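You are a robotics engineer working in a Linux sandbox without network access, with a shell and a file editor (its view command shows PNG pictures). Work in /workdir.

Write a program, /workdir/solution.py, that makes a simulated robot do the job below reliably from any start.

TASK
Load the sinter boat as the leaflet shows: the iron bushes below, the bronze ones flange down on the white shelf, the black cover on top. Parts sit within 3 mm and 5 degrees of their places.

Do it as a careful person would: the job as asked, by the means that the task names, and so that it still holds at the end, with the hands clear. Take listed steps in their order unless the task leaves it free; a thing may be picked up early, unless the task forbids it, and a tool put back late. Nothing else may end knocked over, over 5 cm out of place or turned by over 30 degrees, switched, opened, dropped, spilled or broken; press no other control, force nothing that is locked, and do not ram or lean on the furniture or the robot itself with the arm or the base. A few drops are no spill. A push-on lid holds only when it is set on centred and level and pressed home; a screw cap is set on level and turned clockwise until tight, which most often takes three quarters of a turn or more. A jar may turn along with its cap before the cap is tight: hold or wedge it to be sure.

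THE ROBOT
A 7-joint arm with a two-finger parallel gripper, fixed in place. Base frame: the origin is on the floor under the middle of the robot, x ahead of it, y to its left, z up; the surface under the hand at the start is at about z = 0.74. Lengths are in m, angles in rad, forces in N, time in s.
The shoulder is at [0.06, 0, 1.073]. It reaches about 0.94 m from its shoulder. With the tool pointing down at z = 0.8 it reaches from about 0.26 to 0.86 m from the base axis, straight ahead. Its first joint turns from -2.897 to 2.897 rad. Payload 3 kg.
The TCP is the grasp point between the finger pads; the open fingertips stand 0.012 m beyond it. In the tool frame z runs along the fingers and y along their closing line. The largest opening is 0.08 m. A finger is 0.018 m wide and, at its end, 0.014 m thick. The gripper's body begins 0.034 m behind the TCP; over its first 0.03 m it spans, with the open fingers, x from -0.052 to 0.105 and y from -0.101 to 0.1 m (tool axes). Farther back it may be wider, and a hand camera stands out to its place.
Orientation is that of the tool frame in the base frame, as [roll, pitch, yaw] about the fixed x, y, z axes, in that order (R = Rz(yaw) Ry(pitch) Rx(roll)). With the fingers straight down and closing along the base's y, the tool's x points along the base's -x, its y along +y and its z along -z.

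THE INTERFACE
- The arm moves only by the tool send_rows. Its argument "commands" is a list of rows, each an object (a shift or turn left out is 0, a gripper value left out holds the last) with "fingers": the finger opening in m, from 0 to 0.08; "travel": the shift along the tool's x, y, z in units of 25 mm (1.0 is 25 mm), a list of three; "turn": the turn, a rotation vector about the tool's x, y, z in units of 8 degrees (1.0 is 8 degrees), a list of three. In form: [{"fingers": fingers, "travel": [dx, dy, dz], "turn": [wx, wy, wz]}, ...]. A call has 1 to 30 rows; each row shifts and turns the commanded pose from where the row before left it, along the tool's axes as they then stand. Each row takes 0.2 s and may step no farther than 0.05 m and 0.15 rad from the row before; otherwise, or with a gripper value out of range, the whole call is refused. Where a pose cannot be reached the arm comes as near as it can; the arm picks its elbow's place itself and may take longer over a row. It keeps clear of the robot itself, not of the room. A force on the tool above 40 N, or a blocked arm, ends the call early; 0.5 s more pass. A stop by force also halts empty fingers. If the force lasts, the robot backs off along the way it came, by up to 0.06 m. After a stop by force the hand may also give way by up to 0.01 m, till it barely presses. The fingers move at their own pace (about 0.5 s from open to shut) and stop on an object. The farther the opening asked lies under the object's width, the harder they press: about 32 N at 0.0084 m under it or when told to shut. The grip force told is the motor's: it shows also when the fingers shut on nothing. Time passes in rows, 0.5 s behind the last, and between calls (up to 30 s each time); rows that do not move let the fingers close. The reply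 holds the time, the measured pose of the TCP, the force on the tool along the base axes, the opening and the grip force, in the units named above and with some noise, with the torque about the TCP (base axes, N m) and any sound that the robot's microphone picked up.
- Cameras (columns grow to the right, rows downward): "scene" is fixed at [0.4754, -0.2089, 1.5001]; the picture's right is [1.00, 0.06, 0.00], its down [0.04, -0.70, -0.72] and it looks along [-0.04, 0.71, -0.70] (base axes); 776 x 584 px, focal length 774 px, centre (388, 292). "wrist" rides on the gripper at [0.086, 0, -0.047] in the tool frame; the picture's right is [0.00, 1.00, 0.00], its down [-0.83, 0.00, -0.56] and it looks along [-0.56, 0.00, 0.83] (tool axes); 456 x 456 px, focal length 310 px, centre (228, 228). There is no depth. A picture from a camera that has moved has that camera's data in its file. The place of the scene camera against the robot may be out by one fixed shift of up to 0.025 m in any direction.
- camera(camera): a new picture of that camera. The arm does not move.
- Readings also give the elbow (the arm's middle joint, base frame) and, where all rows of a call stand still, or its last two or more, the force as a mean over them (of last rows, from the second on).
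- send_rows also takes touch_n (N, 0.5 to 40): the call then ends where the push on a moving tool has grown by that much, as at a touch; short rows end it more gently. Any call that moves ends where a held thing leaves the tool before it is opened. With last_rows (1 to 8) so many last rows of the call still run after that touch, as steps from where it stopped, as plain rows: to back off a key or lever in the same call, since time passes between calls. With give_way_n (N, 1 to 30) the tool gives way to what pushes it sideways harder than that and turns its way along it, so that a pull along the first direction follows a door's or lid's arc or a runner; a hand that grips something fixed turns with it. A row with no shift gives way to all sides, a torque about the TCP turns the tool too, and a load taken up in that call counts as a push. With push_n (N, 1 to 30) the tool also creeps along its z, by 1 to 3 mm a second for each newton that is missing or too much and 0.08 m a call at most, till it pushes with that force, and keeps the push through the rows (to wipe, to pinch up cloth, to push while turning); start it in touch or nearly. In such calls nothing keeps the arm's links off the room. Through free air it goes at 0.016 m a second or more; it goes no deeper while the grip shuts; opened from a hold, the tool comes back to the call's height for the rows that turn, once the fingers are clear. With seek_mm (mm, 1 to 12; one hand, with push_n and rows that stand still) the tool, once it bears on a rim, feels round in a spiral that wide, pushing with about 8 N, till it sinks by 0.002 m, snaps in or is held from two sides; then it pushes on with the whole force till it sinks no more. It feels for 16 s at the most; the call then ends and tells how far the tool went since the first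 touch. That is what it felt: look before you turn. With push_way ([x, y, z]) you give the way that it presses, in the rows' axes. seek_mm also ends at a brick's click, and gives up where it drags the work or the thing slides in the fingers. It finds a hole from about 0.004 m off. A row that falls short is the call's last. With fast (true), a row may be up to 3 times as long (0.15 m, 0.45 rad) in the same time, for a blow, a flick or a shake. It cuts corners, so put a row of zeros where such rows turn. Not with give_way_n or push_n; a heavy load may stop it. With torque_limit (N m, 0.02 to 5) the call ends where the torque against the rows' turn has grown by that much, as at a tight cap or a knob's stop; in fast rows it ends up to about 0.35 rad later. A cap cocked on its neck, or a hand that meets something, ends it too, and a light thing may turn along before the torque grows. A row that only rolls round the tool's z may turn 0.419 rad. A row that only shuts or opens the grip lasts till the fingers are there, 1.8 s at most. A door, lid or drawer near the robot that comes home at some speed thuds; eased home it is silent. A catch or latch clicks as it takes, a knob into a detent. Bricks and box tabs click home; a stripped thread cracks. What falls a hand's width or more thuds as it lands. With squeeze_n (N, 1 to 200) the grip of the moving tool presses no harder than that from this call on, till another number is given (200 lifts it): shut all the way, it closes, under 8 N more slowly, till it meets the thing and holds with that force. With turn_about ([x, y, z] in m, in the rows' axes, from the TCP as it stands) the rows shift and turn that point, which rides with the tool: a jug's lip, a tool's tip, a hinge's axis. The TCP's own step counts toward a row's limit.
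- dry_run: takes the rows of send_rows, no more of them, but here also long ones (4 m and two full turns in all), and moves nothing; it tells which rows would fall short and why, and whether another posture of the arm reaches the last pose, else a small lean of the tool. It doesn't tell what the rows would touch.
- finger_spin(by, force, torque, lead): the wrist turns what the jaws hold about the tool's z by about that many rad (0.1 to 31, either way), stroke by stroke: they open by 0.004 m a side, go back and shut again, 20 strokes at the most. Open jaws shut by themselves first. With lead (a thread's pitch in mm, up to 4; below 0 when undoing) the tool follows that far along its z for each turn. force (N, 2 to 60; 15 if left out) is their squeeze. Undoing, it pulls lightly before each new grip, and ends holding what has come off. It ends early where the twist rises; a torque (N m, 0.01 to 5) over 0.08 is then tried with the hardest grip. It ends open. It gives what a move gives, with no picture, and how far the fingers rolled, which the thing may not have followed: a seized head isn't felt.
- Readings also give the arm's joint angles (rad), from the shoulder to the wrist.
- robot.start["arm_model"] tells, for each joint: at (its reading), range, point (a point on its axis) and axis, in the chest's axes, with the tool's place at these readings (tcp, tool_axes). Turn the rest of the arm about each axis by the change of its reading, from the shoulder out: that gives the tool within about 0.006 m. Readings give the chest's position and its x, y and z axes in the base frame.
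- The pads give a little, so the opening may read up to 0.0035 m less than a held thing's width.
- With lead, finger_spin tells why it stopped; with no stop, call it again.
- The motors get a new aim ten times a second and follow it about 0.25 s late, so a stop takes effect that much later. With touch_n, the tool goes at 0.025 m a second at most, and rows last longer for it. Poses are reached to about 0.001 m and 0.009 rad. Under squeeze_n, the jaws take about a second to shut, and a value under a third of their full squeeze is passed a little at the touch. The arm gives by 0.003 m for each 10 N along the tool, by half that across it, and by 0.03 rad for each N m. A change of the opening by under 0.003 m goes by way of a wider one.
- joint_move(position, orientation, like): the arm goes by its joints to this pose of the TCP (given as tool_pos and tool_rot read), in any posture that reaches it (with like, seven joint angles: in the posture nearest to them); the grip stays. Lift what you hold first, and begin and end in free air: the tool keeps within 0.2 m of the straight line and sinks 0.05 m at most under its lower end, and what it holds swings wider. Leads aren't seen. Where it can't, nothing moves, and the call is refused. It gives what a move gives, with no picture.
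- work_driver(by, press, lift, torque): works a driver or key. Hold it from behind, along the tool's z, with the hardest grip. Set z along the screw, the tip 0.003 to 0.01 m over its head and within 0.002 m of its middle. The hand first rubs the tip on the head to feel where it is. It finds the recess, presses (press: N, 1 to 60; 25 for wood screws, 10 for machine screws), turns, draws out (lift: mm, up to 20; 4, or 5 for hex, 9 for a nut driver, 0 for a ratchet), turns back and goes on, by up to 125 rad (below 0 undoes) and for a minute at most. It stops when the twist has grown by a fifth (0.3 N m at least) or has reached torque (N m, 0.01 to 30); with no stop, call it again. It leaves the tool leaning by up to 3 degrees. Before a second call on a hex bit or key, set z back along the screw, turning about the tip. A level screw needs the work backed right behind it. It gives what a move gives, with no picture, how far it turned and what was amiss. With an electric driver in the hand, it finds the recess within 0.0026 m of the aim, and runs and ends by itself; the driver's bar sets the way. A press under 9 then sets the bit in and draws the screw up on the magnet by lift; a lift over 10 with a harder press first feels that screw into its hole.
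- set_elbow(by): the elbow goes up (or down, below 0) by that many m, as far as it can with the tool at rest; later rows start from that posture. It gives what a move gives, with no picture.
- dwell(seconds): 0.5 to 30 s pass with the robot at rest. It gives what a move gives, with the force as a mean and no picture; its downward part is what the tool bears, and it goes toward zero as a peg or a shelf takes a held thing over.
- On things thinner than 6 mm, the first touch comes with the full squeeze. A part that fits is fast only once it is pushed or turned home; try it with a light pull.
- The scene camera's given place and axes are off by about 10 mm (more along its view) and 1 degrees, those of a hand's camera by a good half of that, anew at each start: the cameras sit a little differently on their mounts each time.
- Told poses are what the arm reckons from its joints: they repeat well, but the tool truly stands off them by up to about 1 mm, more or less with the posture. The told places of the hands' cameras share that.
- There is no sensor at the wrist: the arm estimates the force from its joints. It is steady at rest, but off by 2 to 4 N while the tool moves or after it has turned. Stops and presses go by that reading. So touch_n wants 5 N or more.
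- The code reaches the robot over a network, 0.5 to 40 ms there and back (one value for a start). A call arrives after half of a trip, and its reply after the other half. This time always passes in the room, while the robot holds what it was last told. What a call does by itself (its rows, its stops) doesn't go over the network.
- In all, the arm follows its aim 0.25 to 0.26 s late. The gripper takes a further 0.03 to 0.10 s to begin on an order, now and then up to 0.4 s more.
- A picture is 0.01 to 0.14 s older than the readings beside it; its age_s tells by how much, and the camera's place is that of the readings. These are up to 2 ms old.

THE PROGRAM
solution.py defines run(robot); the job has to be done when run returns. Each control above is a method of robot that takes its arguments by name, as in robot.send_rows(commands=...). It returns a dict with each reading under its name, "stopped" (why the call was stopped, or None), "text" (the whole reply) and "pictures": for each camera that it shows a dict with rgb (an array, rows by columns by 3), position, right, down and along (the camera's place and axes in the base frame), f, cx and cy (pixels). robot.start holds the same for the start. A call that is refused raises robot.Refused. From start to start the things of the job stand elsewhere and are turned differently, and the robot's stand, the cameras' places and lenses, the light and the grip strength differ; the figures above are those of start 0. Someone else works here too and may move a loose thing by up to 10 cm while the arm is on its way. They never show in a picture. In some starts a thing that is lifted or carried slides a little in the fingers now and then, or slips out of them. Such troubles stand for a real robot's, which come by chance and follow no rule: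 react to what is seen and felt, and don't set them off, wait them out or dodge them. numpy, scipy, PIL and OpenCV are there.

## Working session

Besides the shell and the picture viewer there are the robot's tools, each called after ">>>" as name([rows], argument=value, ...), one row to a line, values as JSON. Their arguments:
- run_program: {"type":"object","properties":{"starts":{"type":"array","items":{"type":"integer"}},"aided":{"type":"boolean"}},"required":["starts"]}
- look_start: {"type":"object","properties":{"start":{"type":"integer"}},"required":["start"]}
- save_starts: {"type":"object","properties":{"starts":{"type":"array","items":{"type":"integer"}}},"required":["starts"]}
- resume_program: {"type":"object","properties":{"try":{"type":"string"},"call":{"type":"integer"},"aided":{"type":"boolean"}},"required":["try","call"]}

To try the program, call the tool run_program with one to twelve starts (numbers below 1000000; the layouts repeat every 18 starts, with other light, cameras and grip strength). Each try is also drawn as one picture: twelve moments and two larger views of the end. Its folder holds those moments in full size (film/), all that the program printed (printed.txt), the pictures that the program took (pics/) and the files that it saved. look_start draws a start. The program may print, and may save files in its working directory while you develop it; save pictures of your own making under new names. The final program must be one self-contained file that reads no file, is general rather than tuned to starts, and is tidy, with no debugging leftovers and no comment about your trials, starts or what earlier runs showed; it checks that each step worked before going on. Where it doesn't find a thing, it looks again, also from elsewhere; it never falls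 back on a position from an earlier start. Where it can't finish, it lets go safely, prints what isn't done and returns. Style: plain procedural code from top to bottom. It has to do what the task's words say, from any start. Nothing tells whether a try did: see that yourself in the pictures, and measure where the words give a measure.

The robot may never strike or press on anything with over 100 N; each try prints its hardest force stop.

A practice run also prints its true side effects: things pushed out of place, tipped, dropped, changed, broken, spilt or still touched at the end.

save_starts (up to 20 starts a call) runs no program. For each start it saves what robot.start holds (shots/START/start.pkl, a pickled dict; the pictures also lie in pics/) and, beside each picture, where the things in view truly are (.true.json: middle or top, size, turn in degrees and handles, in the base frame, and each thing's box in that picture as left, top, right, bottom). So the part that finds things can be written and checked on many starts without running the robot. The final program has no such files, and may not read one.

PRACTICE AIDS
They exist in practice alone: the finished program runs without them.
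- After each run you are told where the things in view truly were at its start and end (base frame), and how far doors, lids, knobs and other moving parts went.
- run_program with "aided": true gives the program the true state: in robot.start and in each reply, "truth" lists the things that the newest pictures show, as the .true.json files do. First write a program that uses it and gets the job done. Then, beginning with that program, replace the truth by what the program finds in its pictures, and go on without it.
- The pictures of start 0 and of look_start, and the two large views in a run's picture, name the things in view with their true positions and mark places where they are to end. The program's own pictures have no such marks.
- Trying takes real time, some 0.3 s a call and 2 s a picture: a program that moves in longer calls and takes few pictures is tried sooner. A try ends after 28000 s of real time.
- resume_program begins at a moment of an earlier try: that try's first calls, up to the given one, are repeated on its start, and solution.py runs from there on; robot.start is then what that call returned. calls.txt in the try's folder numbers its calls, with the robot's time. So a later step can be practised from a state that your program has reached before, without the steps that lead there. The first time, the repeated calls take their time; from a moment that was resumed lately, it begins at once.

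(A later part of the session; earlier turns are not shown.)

```bash
cd /workdir; cat src/e_find.py; cat devwrap.py dev.py
```

```text
# ---------------------------------------------------------------- finding things

CELL = 0.003
LEVEL = (0.02, 0.02, 0.001, 0.002, 0.002, 0.1)
FREE = (0.01, 0.01, 0.006, 0.25, 0.25, 0.1)
UPRIGHT = (0.01, 0.01, 0.005, 0.001, 0.001, 0.001)
SLIDING = (0.003, 0.003, 0.00002, 0.0002, 0.0002, 0.02)
NEAR = (3, 2, 2, 1.5, 1.5)
WIDE = (8, 6, 5, 4, 3, 2, 1.5)
table = {}


def learn_table_colour(views):
    pixels = np.vstack([view["rgb"][60:340:6, ::6].reshape(-1, 3) for view in views])
    warmth = np.log((pixels[:, 0] + 3) / (pixels[:, 2] + 3))
    table["colour"] = np.median(pixels[warmth < np.quantile(warmth, 0.2) + 0.08], 0)


def band(x, low, high, soft=0.05):
    return np.clip(np.minimum(x - low, high - x) / soft + 0.5, 0, 1)


def colour(view, name):
    """From 0 to 1 for each pixel: how much it has that colour, judged against the blue table."""
    if "shades" not in view:
        rgb = np.log((cv2.GaussianBlur(view["rgb"], (0, 0), 0.8) + 3) / (table["colour"] + 3), dtype=np.float32)
        view["shades"] = rgb[..., 0] - rgb[..., 2], rgb[..., 1] - rgb[..., ::2].mean(-1), rgb.mean(-1)
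    warm, green, light = view["shades"]
    if name == "table":
        return band(warm, -0.2, 0.1)
    if name == "dark":
        return band(warm, 0.1, 0.34) * band(light, -3, -0.15, 0.2)
    if name == "white":
        return band(warm, 0.22, 0.46) * band(light, -0.1, 3, 0.2)
    if name == "prop":
        return band(warm, 0.44, 0.76) * band(green, 0, 1, 0.02)
    if name == "wood":
        return band(warm, 0.72, 1.3) * band(warm - 7 * green, 0.3, 0.82)
    if name == "bronze":
        return band(warm - 7 * green, 0.85, 9)
    return band(warm, -0.2, 0.3)


def bright_spots(view):
    """Small bright spots with darkness all round, as the boat's pegs are."""
    light = np.log(cv2.GaussianBlur(view["rgb"].mean(-1), (0, 0), 1) + 10)
    spots = np.zeros_like(light)
    for radius in (8, 13, 20):
        ring = cv2.circle(np.zeros((41, 41), np.uint8), (20, 20), radius, 1)
        spots = np.maximum(spots, np.clip((light - cv2.dilate(light, ring)) / 0.4, 0, 1))
    return spots


def busy_spots(view):
    """Where edges of more than one direction meet, as on a small part."""
    size = np.sqrt(norm(view["slant"]))[..., None]
    slant = view["slant"] / (size + 1e-6) ** 2 * np.clip(size / view["faint"] - 0.7, 0, 2)
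    return cv2.GaussianBlur(norm(slant), (0, 0), 5) - norm(cv2.GaussianBlur(slant, (0, 0), 5))


def plan_view(views, paint, z, area, others=()):
    """What paint gives for the views, laid on the level z over a square area (middle, half side)."""
    n = int(2 * area[1] / CELL)
    total, weight = np.zeros((n, n), np.float32), np.full((n, n), 0.05, np.float32)
    for view in views:
        h, w = view["rgb"].shape[:2]
        pixels = np.stack(np.meshgrid(np.arange(4, w, 8) - 0.5, np.arange(4, h, 8) - 0.5), -1)
        ground = at_height(view, pixels, z)
        clear = in_sight(view, ground.reshape(-1, 3), blockers(view, others)).reshape(pixels.shape[:2])
        clear = cv2.erode(clear.astype(np.float32), np.ones((3, 3)))
        clear *= np.minimum(0.4 / norm(ground - camera(view)["pos"]), 1.5) ** 2
        clear = cv2.resize(clear, (w, h)) * (1 if view["tool"] else 8)
        corners = np.float32([[0.3, 0.3], [0.7, 0.3], [0.7, 0.7], [0.3, 0.7]]) * np.float32([w, h])
        cells = (at_height(view, corners, z)[:, :2] - area[0][:2] + area[1]) / CELL
        warp = cv2.getPerspectiveTransform(corners, np.float32(cells))
        total += cv2.warpPerspective(np.float32(paint(view) * clear), warp, (n, n))
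        weight += cv2.warpPerspective(clear, warp, (n, n))
    return total / weight


def peaks(score, area, z, least, apart, most):
    """The highest places of a plan view: (point, row, column)."""
    size = 2 * int(apart / CELL) + 1
    rows, columns = np.nonzero((score >= cv2.dilate(score, np.ones((size, size)))) & (score > least))
    found = []
    for i in np.argsort(-score[rows, columns]):
        point = np.r_[area[0][:2] - area[1] + CELL * np.array([columns[i], rows[i]]), z]
        if len(found) < most and all(norm(point - other[0]) > apart for other in found):
            found.append((point, rows[i], columns[i]))
    return found


def stencil(patches, rim):
    """A filter that takes the mean over the patches (x, y, half sizes) less that of a rim round them."""
    y, x = (np.mgrid[-80:81, -80:81] * CELL).astype(np.float32)
    beyond = np.min([np.maximum(abs(x - px) - hx, abs(y - py) - hy) for px, py, hx, hy in patches], 0)
    inner, outer = beyond <= 0, (beyond > CELL) & (beyond < 0.016)
    return np.float32(inner / inner.sum() - rim * outer / outer.sum())


def match(plan, pattern, area, z, least, most, angles=np.arange(0, 180, 3.0)):
    """Places and headings at which the pattern fits the plan view best."""
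    scores = np.array([cv2.filter2D(plan, -1, cv2.warpAffine(
        pattern, cv2.getRotationMatrix2D((80, 80), -angle, 1), (161, 161)),
        borderType=cv2.BORDER_CONSTANT) for angle in angles])
    return [(point, np.radians(angles[scores[:, row, column].argmax()]))
            for point, row, column in peaks(scores.max(0), area, z, least, 0.03, most)]


def showing(views, point, others=(), most=5):
    """The views that show a point best."""
    good = [v for v in views if in_sight(v, np.array([point]), blockers(v, others))[0]]
    return sorted(good, key=lambda v: -zoom(v, point))[:most]


def highest(bodies, least=-np.inf):
    return max((body for body in bodies if body["score"] > least), key=lambda body: body["score"], default=None)


def best_of(bodies, views, others=()):
    """The body that the pictures bear out best, with that measure as its "score"."""
    return highest([dict(body, score=agreement(body, views, others)) for body in bodies])


def boat_in(view, guess, span=0.021):
    """The boat as one view shows it, whatever the error of the camera's place."""
    play = (0.02, 0.02, 0.02, 0.02, 0.02, 0.03)
    shifts = grid(span, 2 / zoom(view, guess["pos"]))
    boats = [slide_onto(shifted(guess, k * span * UP), [view], shifts)[0] for k in (-0.6, -0.3, 0, 0.3, 0.6)]
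    return best_of([fit(boat, [view], play, reaches=(5, 4, 3, 2, 1.5, 1.5)) for boat in boats], [view])


def find_boat(view):
    area = (np.zeros(3), 1.0)
    plan = plan_view([view], bright_spots, TABLE + 0.033, area)
    plan = cv2.GaussianBlur(cv2.dilate(plan, np.ones((3, 3))), (0, 0), 1)
    pegs = stencil([(x, 0, CELL, CELL) for x in (-END, -PITCH, 0, PITCH, END)], 0)
    boats = [boat_in(view, thing("boat", point, about_z(angle)))
             for point, angle in match(plan, pegs, area, TABLE + 0.004, 0.25, 6)]
    return highest(boats, 0.45)


def find_leaflet(views, area):
    """The leaflet, by its lower edge, which faces the robot."""
    plan = plan_view(views, lambda view: colour(view, "white"), TABLE, area)
    pattern = stencil([(0, 0.018, 0.213, 0.018)], 1.5)
    pattern[88:] = np.maximum(pattern[88:], 0)
    angles = np.degrees(heading(area[0])) - 90 + np.arange(-48, 49, 2.0)
    found = []
    for point, angle in match(plan, pattern, area, TABLE, 0.4, 3, angles):
        sheet = thing("leaflet", point, about_z(angle) @ turn([LEAFLET_SLOPE, 0, 0]))
        near = showing(views, point + 0.03 * UP, most=7)
        found.append(best_of([fit(sheet, near, LEVEL, reaches=(12, 10) + WIDE)], near))
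    return highest(found, 0.2)


def find_slab(kind, views, area, others, level):
    """The tray, the rest, the shelf or the cover; the last two may lie aslant."""
    name, top = {"tray": ("dark", 0.006), "rest": ("wood", 0.012),
                 "shelf": ("white", 0.016), "cover": ("dark", 0.018)}[kind]
    plan = plan_view(views, lambda v: colour(v, name), level + top, area, others)
    pattern = stencil([(x, y, hx, hy) for x, y, _, _, hx, hy in solids(kind, "blocks")], 0.7)
    found = []
    for point, angle in match(plan, pattern, area, level, 0.15 if kind == "rest" else 0.3, 4):
        body = thing(kind, point, about_z(angle))
        near = showing(views, point + 0.03 * UP, others)
        if not near:
            continue
        if kind in FLAT:
            found.append(settle_plate(body, near, others, level))
        else:
            body = slide_onto(body, near, grid(0.012, 0.002), others)[0]
            found.append(best_of([fit(body, near, LEVEL, others, WIDE)], near, others))
    return [body for body in found if body["score"] > 0.35 and (kind not in FLAT or plausible(body, views, others))]


def settle_plate(guess, views, others, level):
    """Tries the guess and the ways a plate can lie near it on that level, and keeps the best."""
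    flat = thing(guess["kind"], np.r_[guess["pos"][:2], level], about_z(heading(guess["rot"][:, 0])))

    def lying(roll, pitch, height, yaw=0.0):
        return dict(shifted(flat, height * UP), rot=flat["rot"] @ about_z(yaw) @ turn([roll, pitch, 0]))

    def settled(bodies):
        return best_of([fit(body, views, FREE, others, WIDE) for body in bodies], views, others)

    ways = [(0, 0, 0), (0, 0, 0.014), (0.35, 0, 0.01), (-0.35, 0, 0.01), (0, 0.09, 0.01), (0, -0.09, 0.01)]
    near = grid(0.012, 0.002)
    best = settled(slide_onto(body, views, near, others)[0] for body in [guess] + [lying(*way) for way in ways])
    if best["score"] > 0.55:
        return best
    propped = [lying(0, pitch, height, yaw) for pitch in (-0.45, -0.3, -0.18, 0.18, 0.3, 0.45)
               for height in (0.008, 0.03) for yaw in (-0.05, 0, 0.05)]
    far = grid(0.1, 0.007) * [1, 0.2, 0]
    likeliest = sorted((slide_onto(body, views, far @ body["rot"].T, others) for body in propped),
                       key=lambda option: -option[1])
    return highest([best, settled(body for body, _ in likeliest[:6])])


def plausible(body, views, others=()):
    """Whether the body has room where it is thought to be, and the pictures show its colour there."""
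    kind = body["kind"]
    needed = 0.007 if kind in ROUND else 0.0
    if middle(body)[2] < TABLE + needed or any(gap(other, middle(body), False) < needed for other in others):
        return False
    if kind in FLAT:
        points = at(body, [(x, y, PLATE) for x in np.linspace(-0.1, 0.1, 11) for y in (-0.02, 0.02)])
    else:
        points = at(body, [(0.007 * np.cos(t), 0.007 * np.sin(t), MIDDLE[kind] * k)
                           for t in range(6) for k in (0.4, 1.0, 1.6)])
    name = {"shelf": "white", "cover": "dark"}.get(kind, kind)
    shares = [sample(colour(view, name), project(view, points))[in_sight(view, points, blockers(view, others))]
              for view in showing(views, middle(body) + 0.01 * UP)]
    shares = np.concatenate(shares + [np.zeros(1)])
    return shares.mean() > (0.75 if kind == "iron" else 0.5)


def resting_ways(kind):
    """The ways a round part can rest: its axis, and the height of its middle."""
    def ring(angle, count, span=2 * np.pi):
        return [about_z(span * k / count) @ [np.sin(angle), 0, np.cos(angle)] for k in range(count)]

    if kind == "iron":
        return [(UP, 0.014)] + [(a, 0.017) for a in ring(0.3, 5)] + [(a, 0.012) for a in ring(1.57, 12, np.pi)]
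    if kind == "bronze":
        return ([(UP, 0.009), (-UP, 0.013)] + [(a, 0.012) for a in ring(0.3, 6)]
                + [(a, 0.0125) for a in ring(1.91, 30)])
    return [(UP, 0.025)] + [(a, 0.011) for a in ring(1.57, 36)]


def upended(bush):
    """An iron bush, which is the same from both ends, with the other end for its foot."""
    return dict(bush, pos=at(bush, [0, 0, 0.028]), rot=bush["rot"] * [1, -1, -1])


def grounded(body, views, others):
    """The body with its score, which is lessened where it would sink into the table or float."""
    lowest = at(body, rims(body["kind"]))[:, 2].min()
    sunk, afloat = TABLE - lowest, min(0.008, lowest - floor_under(middle(body), others))
    return dict(body, score=agreement(body, views, others) - 25 * max(0, sunk - 0.0025, afloat - 0.0035))


def settle_round(guess, views, others, level):
    """Tries the guess and the ways a round part can rest near it on that level, and keeps the best."""
    kind, point = guess["kind"], middle(guess)
    span = 0.02 if kind == "prop" else 0.012
    step = max(0.0012, 1.6 / max(zoom(view, point) for view in views))

    def slid(axis, height):
        body = thing(kind, np.r_[point[:2], level + height] - MIDDLE[kind] * axis, axes_along(axis))
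        return slide_onto(body, views, grid(span, step, (0, 0.005)), others)

    def freed(body):
        return grounded(fit(body, views, FREE, others, (3,) + NEAR), views, others)

    ways = resting_ways(kind)
    standing = slid(*ways[0])[0]
    upright = grounded(fit(standing, views, UPRIGHT, others, NEAR), views, others)
    other = highest(map(freed, [standing, guess]))
    if other["score"] < 0.75:
        likeliest = sorted((slid(*way) for way in ways[1:]), key=lambda option: -option[1])[:6]
        other = highest([other] + [freed(body) for body, _ in likeliest])
    if upright["score"] > other["score"] - 0.025:
        return upright
    return upended(other) if kind == "iron" and other["rot"][2, 2] < 0 else other


def overlap(a, b):
    return norm(middle(a) - middle(b)) < 0.019


def bare_table(views, area):
    """1 in the cells of the area's plan view that show the table's top."""
    blue = plan_view(views, lambda view: colour(view, "table"), TABLE, area)
    return cv2.morphologyEx(np.uint8(blue > 0.6), cv2.MORPH_OPEN, np.ones((7, 7)))


def table_outline(bare, corner):
    """The corners of the table's top."""
    patches = cv2.findContours(bare, cv2.RETR_EXTERNAL, cv2.CHAIN_APPROX_SIMPLE)[0]
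    hull = cv2.convexHull(max(patches, key=cv2.contourArea))
    return np.float32(corner[:2] + CELL * hull.reshape(-1, 2))


def on_the_table(points):
    return min(cv2.pointPolygonTest(table["outline"], (float(x), float(y)), True) for x, y, _ in points) > 0.008


def find_round(kind, views, area, others, level):
    """All bushes or props of one kind on that level of the area that are not among the others."""
    paint = busy_spots if kind == "iron" else lambda view: colour(view, kind)
    plan = plan_view(views, paint, level + 0.016, area, [b for b in others if b["kind"] == "leaflet"])
    plan = cv2.GaussianBlur(plan, (0, 0), 1 if kind == "iron" else 2)
    found = []
    for point, _, _ in peaks(plan, area, level + 0.016, 0.2 if kind == "iron" else 0.3, 0.015, 80):
        near = showing(views, point + 0.012 * UP, others, 4)
        taken = any(gap(other, point, False) < 0.004 for other in list(others) + found)
        if taken or not near or not on_the_table([point]) or norm(point[:2]) > 1.02:
            continue
        body = settle_round(thing(kind, np.r_[point[:2], level]), near, others, level)
        if body["score"] > 0.24 and plausible(body, near, others):
            found.append(body)
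    return found


# ---- development wrapper
import pickle as _pk, traceback as _tb, time as _tm
NOTES=[]
class _Rec:
    def __init__(s,r):
        s.r=r; s.start=r.start; s.Refused=r.Refused; s.log=[('start',{},r.start)]; s.clock=0
    def __getattr__(s,n):
        f=getattr(s.r,n)
        def g(**k):
            r=f(**k); s.log.append((n,k,r)); s.clock=r.get('clock',s.clock)
            if n!='camera' and (VERBOSE>1 and len(k)>1 or VERBOSE>2 or VERBOSE and r.get('stopped') and 'touch_n' not in k or VERBOSE and 'seek_mm' in k): print('   #%d'%(len(s.log)-1),n,len(k.get('commands',[])),{a:b for a,b in k.items() if a!='commands'},r.get('clock'),r.get('tool_pos'),r.get('contact_force'),r.get('grip_width'),r.get('stopped'))
            return r
        return g
VERBOSE=globals().get('VERBOSE',1)
def _spy(name,after):
    f=globals()[name]
    def g(*a,**k):
        r=f(*a,**k); after(r,*a); return r
    globals()[name]=g
def _note(tag):
    import copy
    NOTES.append((len(REC.log)-1,tag,copy.deepcopy((world,mount,table if tag=='found' else None,arm['held']))))
def _took(r,part,plan):
    p=to_polar(plan['tool']); g=plan['grip']
    print('#%d t%d %s (%.3f %.3f %.3f) lean %d s%.2f | cost %.1f spin %.1f tilt %d open %d/%.1f%s'%(len(REC.log)-1,REC.clock,part['kind'],*part['pos'],np.degrees(lean(part)),part['score'],plan['cost'],p[3],np.degrees(np.arctan2(g['rot'][0,2],-g['rot'][2,2])),plan['opening']*1000,arm['opening']*1000,'' if plan['direct'] else ' DETOUR')); _note('took')
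def _found(r):
    print('#%d t%d found'%(len(REC.log)-1,REC.clock),' '.join('%s%.2f'%(b['kind'][:2],b.get('score',0)) for b in world['fixed'][2:]+world['loose']),'mount',(1000*mount['shift']).round(1)); _note('found')
_spy('take',_took); _spy('find_the_work',_found)
import builtins as _bi
def print(*a,**k):
    if a and isinstance(a[0],str) and a[0].startswith('Trouble'):
        a=('TROUBLE %d'%(len(REC.log)-1),)+a[1:]; _note('trouble')
    _bi.print(*a,**k)
_cg=check_grip
def check_grip():
    h=arm['held']; v=_cg(); d=1000*(middle(arm['held'])-middle(h))
    if norm(d)>0.3: print('   grip',d,'%.1f'%np.degrees(norm(turn_between(h['rot'],arm['held']['rot']))))
    return v
_lo=lower_over_peg
def lower_over_peg(place,peg):
    n=len(REC.log)
    try: _lo(place,peg)
    finally: print('   seat',1000*(arm['tool']['pos']-tool_for(arm['held'],place)['pos']),'calls',len(REC.log)-n)
_sa=sits_at
_bs=bushes_sit; _quiet=[0]
def bushes_sit(place):
    _quiet[0]=1
    try: r=_bs(place)
    finally: _quiet[0]=0
    if not r: print('   DOUBT #%d'%(len(REC.log)-1))
    return r
def sits_at(body,place):
    r=_sa(body,place)
    if (not _quiet[0] or not r or body['score']<0.5) and norm(body['pos']-place['pos'])<0.012: print('   seen',1000*(body['pos']-place['pos']),'%.1f'%np.degrees(lean(body)),'%.2f'%body['score'])
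    return r
_cf=confirmed
def confirmed(part):
    r=_cf(part); print('   closer #%d'%(len(REC.log)-1),part['kind'],middle(part).round(3).tolist(),'%.2f>%.2f'%(part['score'],r['score'] if r else 0)); return r
_spy('untwist',lambda r:print('   untwisted #%d'%(len(REC.log)-1),arm['joints']))
_spy('search',lambda r,*a:(_note('searched'),print('   missing',[k for k in COUNT if missing(k)])))

_run=run
def run(robot):
    global REC
    np.set_printoptions(precision=3,suppress=True,linewidth=170)
    REC=_Rec(robot); t=_tm.time()
    try: _run(REC)
    finally:
        print('clock %.0f real %.0f cpu %.0f calls %d'%(REC.clock,_tm.time()-t,_tm.process_time(),len(REC.log)))
        L=[]
        for n,k,r in REC.log:
            r=dict(r); r['pictures']={c:dict(p,rgb=cv2.imencode('.png',p['rgb'])[1]) for c,p in r.get('pictures',{}).items()}
            L.append((n,k,r))
        _pk.dump((L,NOTES),open('log.pkl','wb'))
_run2=run
def run(robot):
    # long output goes to a file, the tool shows only the last line
    import contextlib,io
    buf=io.StringIO()
    try:
        with contextlib.redirect_stdout(buf): _run2(robot)
    finally:
        open('out.txt','w').write(buf.getvalue())
        print('\n'.join(l[:150] for l in buf.getvalue().splitlines() if l.startswith(('TROUBLE','clock','Not done','Done','Giving','The hand')))[-700:])
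import pickle,glob,json,sys,time
for f in sorted(glob.glob('/workdir/src/[a-z]_*.py')): exec(compile(open(f).read(),f,'exec'))
np.set_printoptions(precision=4,suppress=True,linewidth=170)
def toolof(r): return {'pos':np.array(r['tool_pos']),'rot':Rotation.from_euler('xyz',r['tool_rot']).as_matrix()}
def draw(view,bodies,scale=3,crop=None,others=()):
    im=cv2.resize(view['rgb'].astype(np.uint8),None,fx=scale,fy=scale,interpolation=cv2.INTER_CUBIC)
    for b in bodies:
        p,px,n,_=outline(view,b,others)
        for q in px: cv2.circle(im,tuple(int(v*16) for v in (q+0.5)*scale-0.5),14,(255,0,255),-1,cv2.LINE_AA,4)
    if crop is not None:
        c=(project(view,crop[0])*scale).astype(int);s=crop[1]
        im=cv2.copyMakeBorder(im,s,s,s,s,cv2.BORDER_CONSTANT); c=np.clip(c,0,np.array(im.shape[1::-1])-2*s); im=im[c[1]:c[1]+2*s,c[0]:c[0]+2*s]
    return im
def sheet(ims,cols,name='v/a.png'):
    h=max(i.shape[0] for i in ims);w=max(i.shape[1] for i in ims)
    M=np.zeros((h*((len(ims)+cols-1)//cols),w*cols,3),np.uint8)
    for k,i in enumerate(ims): M[k//cols*h:k//cols*h+i.shape[0],k%cols*w:k%cols*w+i.shape[1]]=i
    cv2.imwrite(name,M[...,::-1])
def cost(b,views,others=()):
    c=0;n=0
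    for v in views:
        p,px,nn,_=outline(v,b,others)
        if len(p)<8: continue
        o,s=edge_offsets(v,px,nn,2); w=s; c+=(w*np.exp(-0.5*(o/0.5)**2)).sum(); n+=len(p)
    return c/max(n,1)
def scan(name,vals,fn,consts):
    src=open('/workdir/src/b_shapes.py').read()
    out=[]
    for v in vals:
        s=src
        for a,b in consts.items(): s=s.replace(a,b)
        assert name[0] in s,name
        exec(s.replace(name[0],name[1]%v),globals()); out.append(fn())
    exec(src,globals()); print(name[0],'|',' '.join('%.4f:%.3f'%(v,o) for v,o in zip(vals,out)))
NAMES={'long iron bush':'iron','flanged bronze bush':'bronze','ceramic prop':'prop','ceramic shelf':'shelf','graphite cover':'cover','sinter boat base':'boat','leaflet':'leaflet','bush carrier tray':'tray','plate rest':'rest'}
def load(d):
    L,notes=pickle.load(open(d+'/log.pkl','rb'))
    for n,k,r in L:
        for p in r['pictures'].values(): p['rgb']=cv2.imdecode(p['rgb'],1)
    class R: start=L[0][2]
    connect(R); V=[]; truth=[]
    for i,(n,k,r) in enumerate(L):
        if 'tool_pos' in r: read(r)
        T=r.get('truth',[]); T=T['things'] if isinstance(T,dict) else T
        for t in T:
            if not any(t['name']==u['name'] and norm(np.array(t['centre'])-u['centre'])<0.004 for u in truth): truth.append(t)
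        if n=='camera' and 'wrist' in r['pictures']:
            class Q:
                def camera(s,camera): return r
            arm['robot']=Q(); v=snap(); v['call']=i; V.append(v)
    return L,V,truth,notes
def rawlog(d):
    L,notes=pickle.load(open(d+'/log.pkl','rb'))
    for n,k,r in L:
        for p in r['pictures'].values(): p['rgb']=cv2.imdecode(p['rgb'],1)
    return L,notes
def truth_of(r):
    T=r.get('truth',[]); return T['things'] if isinstance(T,dict) else T
def view_at(L,i):
    """view of camera call i"""
    class R: start=L[0][2]
    if 'robot' not in arm: connect(R)
    for n,k,r in L[:i+1]:
        if 'tool_pos' in r: read(r)
    class Q:
        def camera(s,camera): return L[i][2]
    arm['robot']=Q(); v=snap(); v['call']=i; return v
def restore(notes,i):
    """the world as last noted at or before call i"""
    for c,tag,(w,m,t,h) in notes:
        if c<=i:
            world.update(w); mount.update(m); arm['held']=h
            if t: table.update(t)
def cams(L,a=0,b=9999): return [i for i,(n,k,r) in enumerate(L) if n=='camera' and a<=i<=b]
def calls(L,a=0,b=9999):
    for i,(n,k,r) in enumerate(L):
        if a<=i<=b: print(i,n,len(k.get('commands',[])) or '',{x:y for x,y in k.items() if x not in('commands','camera')} or '',*([r['clock'],r['tool_pos'],r['contact_force'],r['grip_width'],r['stopped'] or ''] if 'tool_pos' in r else []))
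```

```bash
cd /workdir; cat runs/033_start3006/out.txt; echo ------; cat runs/033_start3001/out.txt; ls runs/033_start3006 runs/033_start3006/film
```

```text
#38 t70 found le0.74 sh0.78 co0.88 tr0.81 re0.82 pr0.80 pr0.76 pr0.73 pr0.71 br0.72 br0.65 br0.66 ir0.66 ir0.67 ir0.64 mount [2.9 3.1 9.6]
TROUBLE 42 the iron is not where it was
   missing []
#57 t141 iron (0.301 0.508 0.740) lean 0 s0.78 | cost 0.0 spin 1.6 tilt 0 open 39/23.5
   seat [-0.008  0.132  0.001] calls 3
   seen [0.23  0.709 0.   ] 0.0 0.76
#72 t168 iron (0.137 0.720 0.740) lean 0 s0.75 | cost 0.0 spin 1.6 tilt 0 open 39/23.1
   seat [-0.378  0.436 -0.304] calls 3
   seen [0.115 0.534 0.   ] 0.0 0.79
#87 t197 iron (0.062 0.840 0.740) lean 0 s0.74 | cost 1.0 spin 0.3 tilt -24 open 39/23.5
   seat [-0.237 -0.47  -0.305] calls 4
   seen [ 0.182 -0.281  0.002] 0.0 0.79
#104 t230 prop (0.366 0.456 0.740) lean 0 s0.79 | cost 0.0 spin 1.6 tilt 0 open 37/21.0
   seat [-0.015  0.004 -0.2  ] calls 4
   seen [-0.12   0.85  -0.002] 0.0 0.77
#120 t259 prop (0.639 0.206 0.740) lean 0 s0.82 | cost 0.0 spin 1.6 tilt 0 open 37/21.0
   seat [ 0.527  0.286 -0.1  ] calls 3
   seen [ 0.743  0.604 -0.001] 0.0 0.80
#141 t297 shelf (0.570 0.617 0.740) lean 0 s0.76 | cost 1.2 spin 1.9 tilt 0 open 80/54.4
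   grip [-1.245 -0.025  0.684] 1.4
   seat [-1.864 -0.644 -0.335] calls 16
   seen [-0.028 -1.712 -0.377] 0.1 0.74
TROUBLE 171 the fingers did not shut on the bronze
   missing []
TROUBLE 186 the fingers did not shut on the bronze
   missing []
TROUBLE 201 the fingers did not shut on the bronze
   missing []
TROUBLE 216 the fingers did not shut on the bronze
   missing []
TROUBLE 231 the fingers did not shut on the bronze
   missing []
#247 t505 bronze (0.245 0.769 0.745) lean 0 s0.81 | cost 0.5 spin 3.1 tilt 0 open 35/18.9
   seat [-0.26   0.015 -0.332] calls 3
   seen [-0.876  1.495 -0.002] 0.0 0.72
TROUBLE 262 the fingers did not shut on the bronze
   missing ['bronze']
   missing ['bronze']
TROUBLE 310 the fingers did not shut on the bronze
   missing ['bronze']
   missing ['bronze']
TROUBLE 359 the fingers did not shut on the bronze
   missing ['bronze']
   missing ['bronze']
TROUBLE 406 the fingers did not shut on the bronze
   missing ['bronze']
   missing ['bronze']
TROUBLE 457 the fingers did not shut on the bronze
   missing ['bronze']
   missing ['bronze']
TROUBLE 506 the fingers did not shut on the bronze
   missing ['bronze']
   missing ['bronze']
TROUBLE 553 the fingers did not shut on the bronze
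   missing ['bronze']
   missing ['bronze']
#601 t1229 bronze (0.225 0.835 0.748) lean 0 s0.83 | cost 9.4 spin 3.1 tilt 24 open 35/18.9
   seat [0.365 0.231 1.578] calls 3
   seen [-0.813  1.649 -0.   ] 0.0 0.83
Giving up: no bronze was found
Not done: bronze, prop, prop, cover
clock 1390 real 1073 cpu 246 calls 691
------
   closer #43 bronze [0.851, 0.406, 0.749] 0.46>0.70
#43 t104 found le0.88 sh0.69 co0.85 tr0.83 re0.70 pr0.80 pr0.77 pr0.73 pr0.69 br0.72 br0.69 br0.70 ir0.74 ir0.69 ir0.67 mount [-3.2 -3.5  2.8]
#50 t137 iron (0.474 0.117 0.740) lean 0 s0.69 | cost 0.0 spin 1.6 tilt 0 open 39/23.4
   seat [ 0.347 -0.254  0.296] calls 3
   seen [ 0.313 -0.053  0.001] 0.0 0.71
#65 t164 iron (0.801 0.077 0.740) lean 0 s0.70 | cost 0.1 spin 0.3 tilt 0 open 39/23.6
   seat [ 0.632 -0.321  0.001] calls 3
   seen [ 0.699 -0.05   0.001] 0.0 0.72
#80 t192 iron (0.820 -0.042 0.740) lean 0 s0.79 | cost 0.1 spin 0.0 tilt 0 open 39/22.9
   seat [ 0.275 -0.407 -0.091] calls 3
   seen [0.342 0.417 0.001] 0.0 0.75
#95 t221 prop (0.529 0.017 0.740) lean 0 s0.79 | cost 0.0 spin 0.8 tilt 0 open 37/21.1
   seat [0.517 0.124 0.093] calls 3
   seen [ 0.356 -0.255 -0.001] 0.0 0.76
#110 t249 prop (0.605 -0.212 0.740) lean 0 s0.78 | cost 0.0 spin 1.0 tilt 0 open 37/20.9
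   seat [ 0.304  0.126 -0.014] calls 3
   seen [0.218 0.295 0.   ] 0.0 0.77
#131 t286 shelf (0.561 -0.380 0.740) lean 0 s0.74 | cost 0.5 spin 2.8 tilt 0 open 69/53.8
   grip [0.483 0.213 2.847] 0.2
   seat [0.08  0.774 0.163] calls 3
   seen [0.179 1.238 0.173] 0.1 0.74
#148 t318 bronze (0.504 0.176 0.740) lean 0 s0.78 | cost 0.1 spin 1.6 tilt 0 open 35/19.0
   seat [ 0.269  0.21  -0.001] calls 3
   seen [ 0.114  0.195 -0.001] 0.0 0.76
#163 t346 bronze (0.675 0.336 0.745) lean 0 s0.79 | cost 0.1 spin 1.6 tilt 0 open 35/19.2
   seat [0.863 0.324 0.204] calls 3
   seen [ 0.399  0.275 -0.001] 0.0 0.77
#178 t376 bronze (0.850 0.406 0.740) lean 0 s0.73 | cost 2.8 spin 3.1 tilt 40 open 35/18.7
   seat [0.373 0.287 3.21 ] calls 4
   seen [0.344 0.933 0.   ] 0.0 0.74
#195 t408 prop (0.550 -0.198 0.740) lean 0 s0.76 | cost 0.0 spin 1.6 tilt 0 open 37/20.9
   seat [ 0.169 -0.395  0.096] calls 3
   seen [ 0.047  0.17  -0.   ] 0.0 0.78
#210 t436 prop (0.478 0.011 0.740) lean 0 s0.75 | cost 0.0 spin 1.6 tilt 0 open 37/21.0
   seat [ 0.413 -0.293  0.5  ] calls 3
   seen [ 0.466 -0.121 -0.001] 0.0 0.70
#231 t477 cover (0.797 -0.217 0.754) lean 0 s0.80 | cost 1.3 spin 1.9 tilt -7 open 69/53.6
   seat [ 0.959 -0.358 -0.211] calls 3
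   seen [ 0.631 -0.23   0.041] 3.4 0.66
TROUBLE 241 the cover does not sit at its place
   closer #254 prop [0.646, -0.065, 0.822] 0.25>0.00
   missing ['shelf', 'prop']
   missing ['shelf', 'prop']
   closer #292 prop [0.65, -0.074, 0.838] 0.54>0.63
   seen [ 0.715 -0.038  0.865] 1.9 0.64
   seen [ 1.26  -0.211 -0.153] 0.9 0.63
   seen [ 0.134 -0.038 -0.143] 0.1 0.74
Giving up: no prop was found
Not done: prop, prop, shelf
clock 875 real 895 cpu 355 calls 372
runs/033_start3006:
calls.txt
film
film.png
log.pkl
out.txt
pics
printed.txt
solution.py

runs/033_start3006/film:
00_0s.png
01_33s.png
02_105s.png
03_159s.png
04_231s.png
05_331s.png
06_414s.png
07_576s.png
08_812s.png
09_1019s.png
10_1193s.png
11_1389s.png
```

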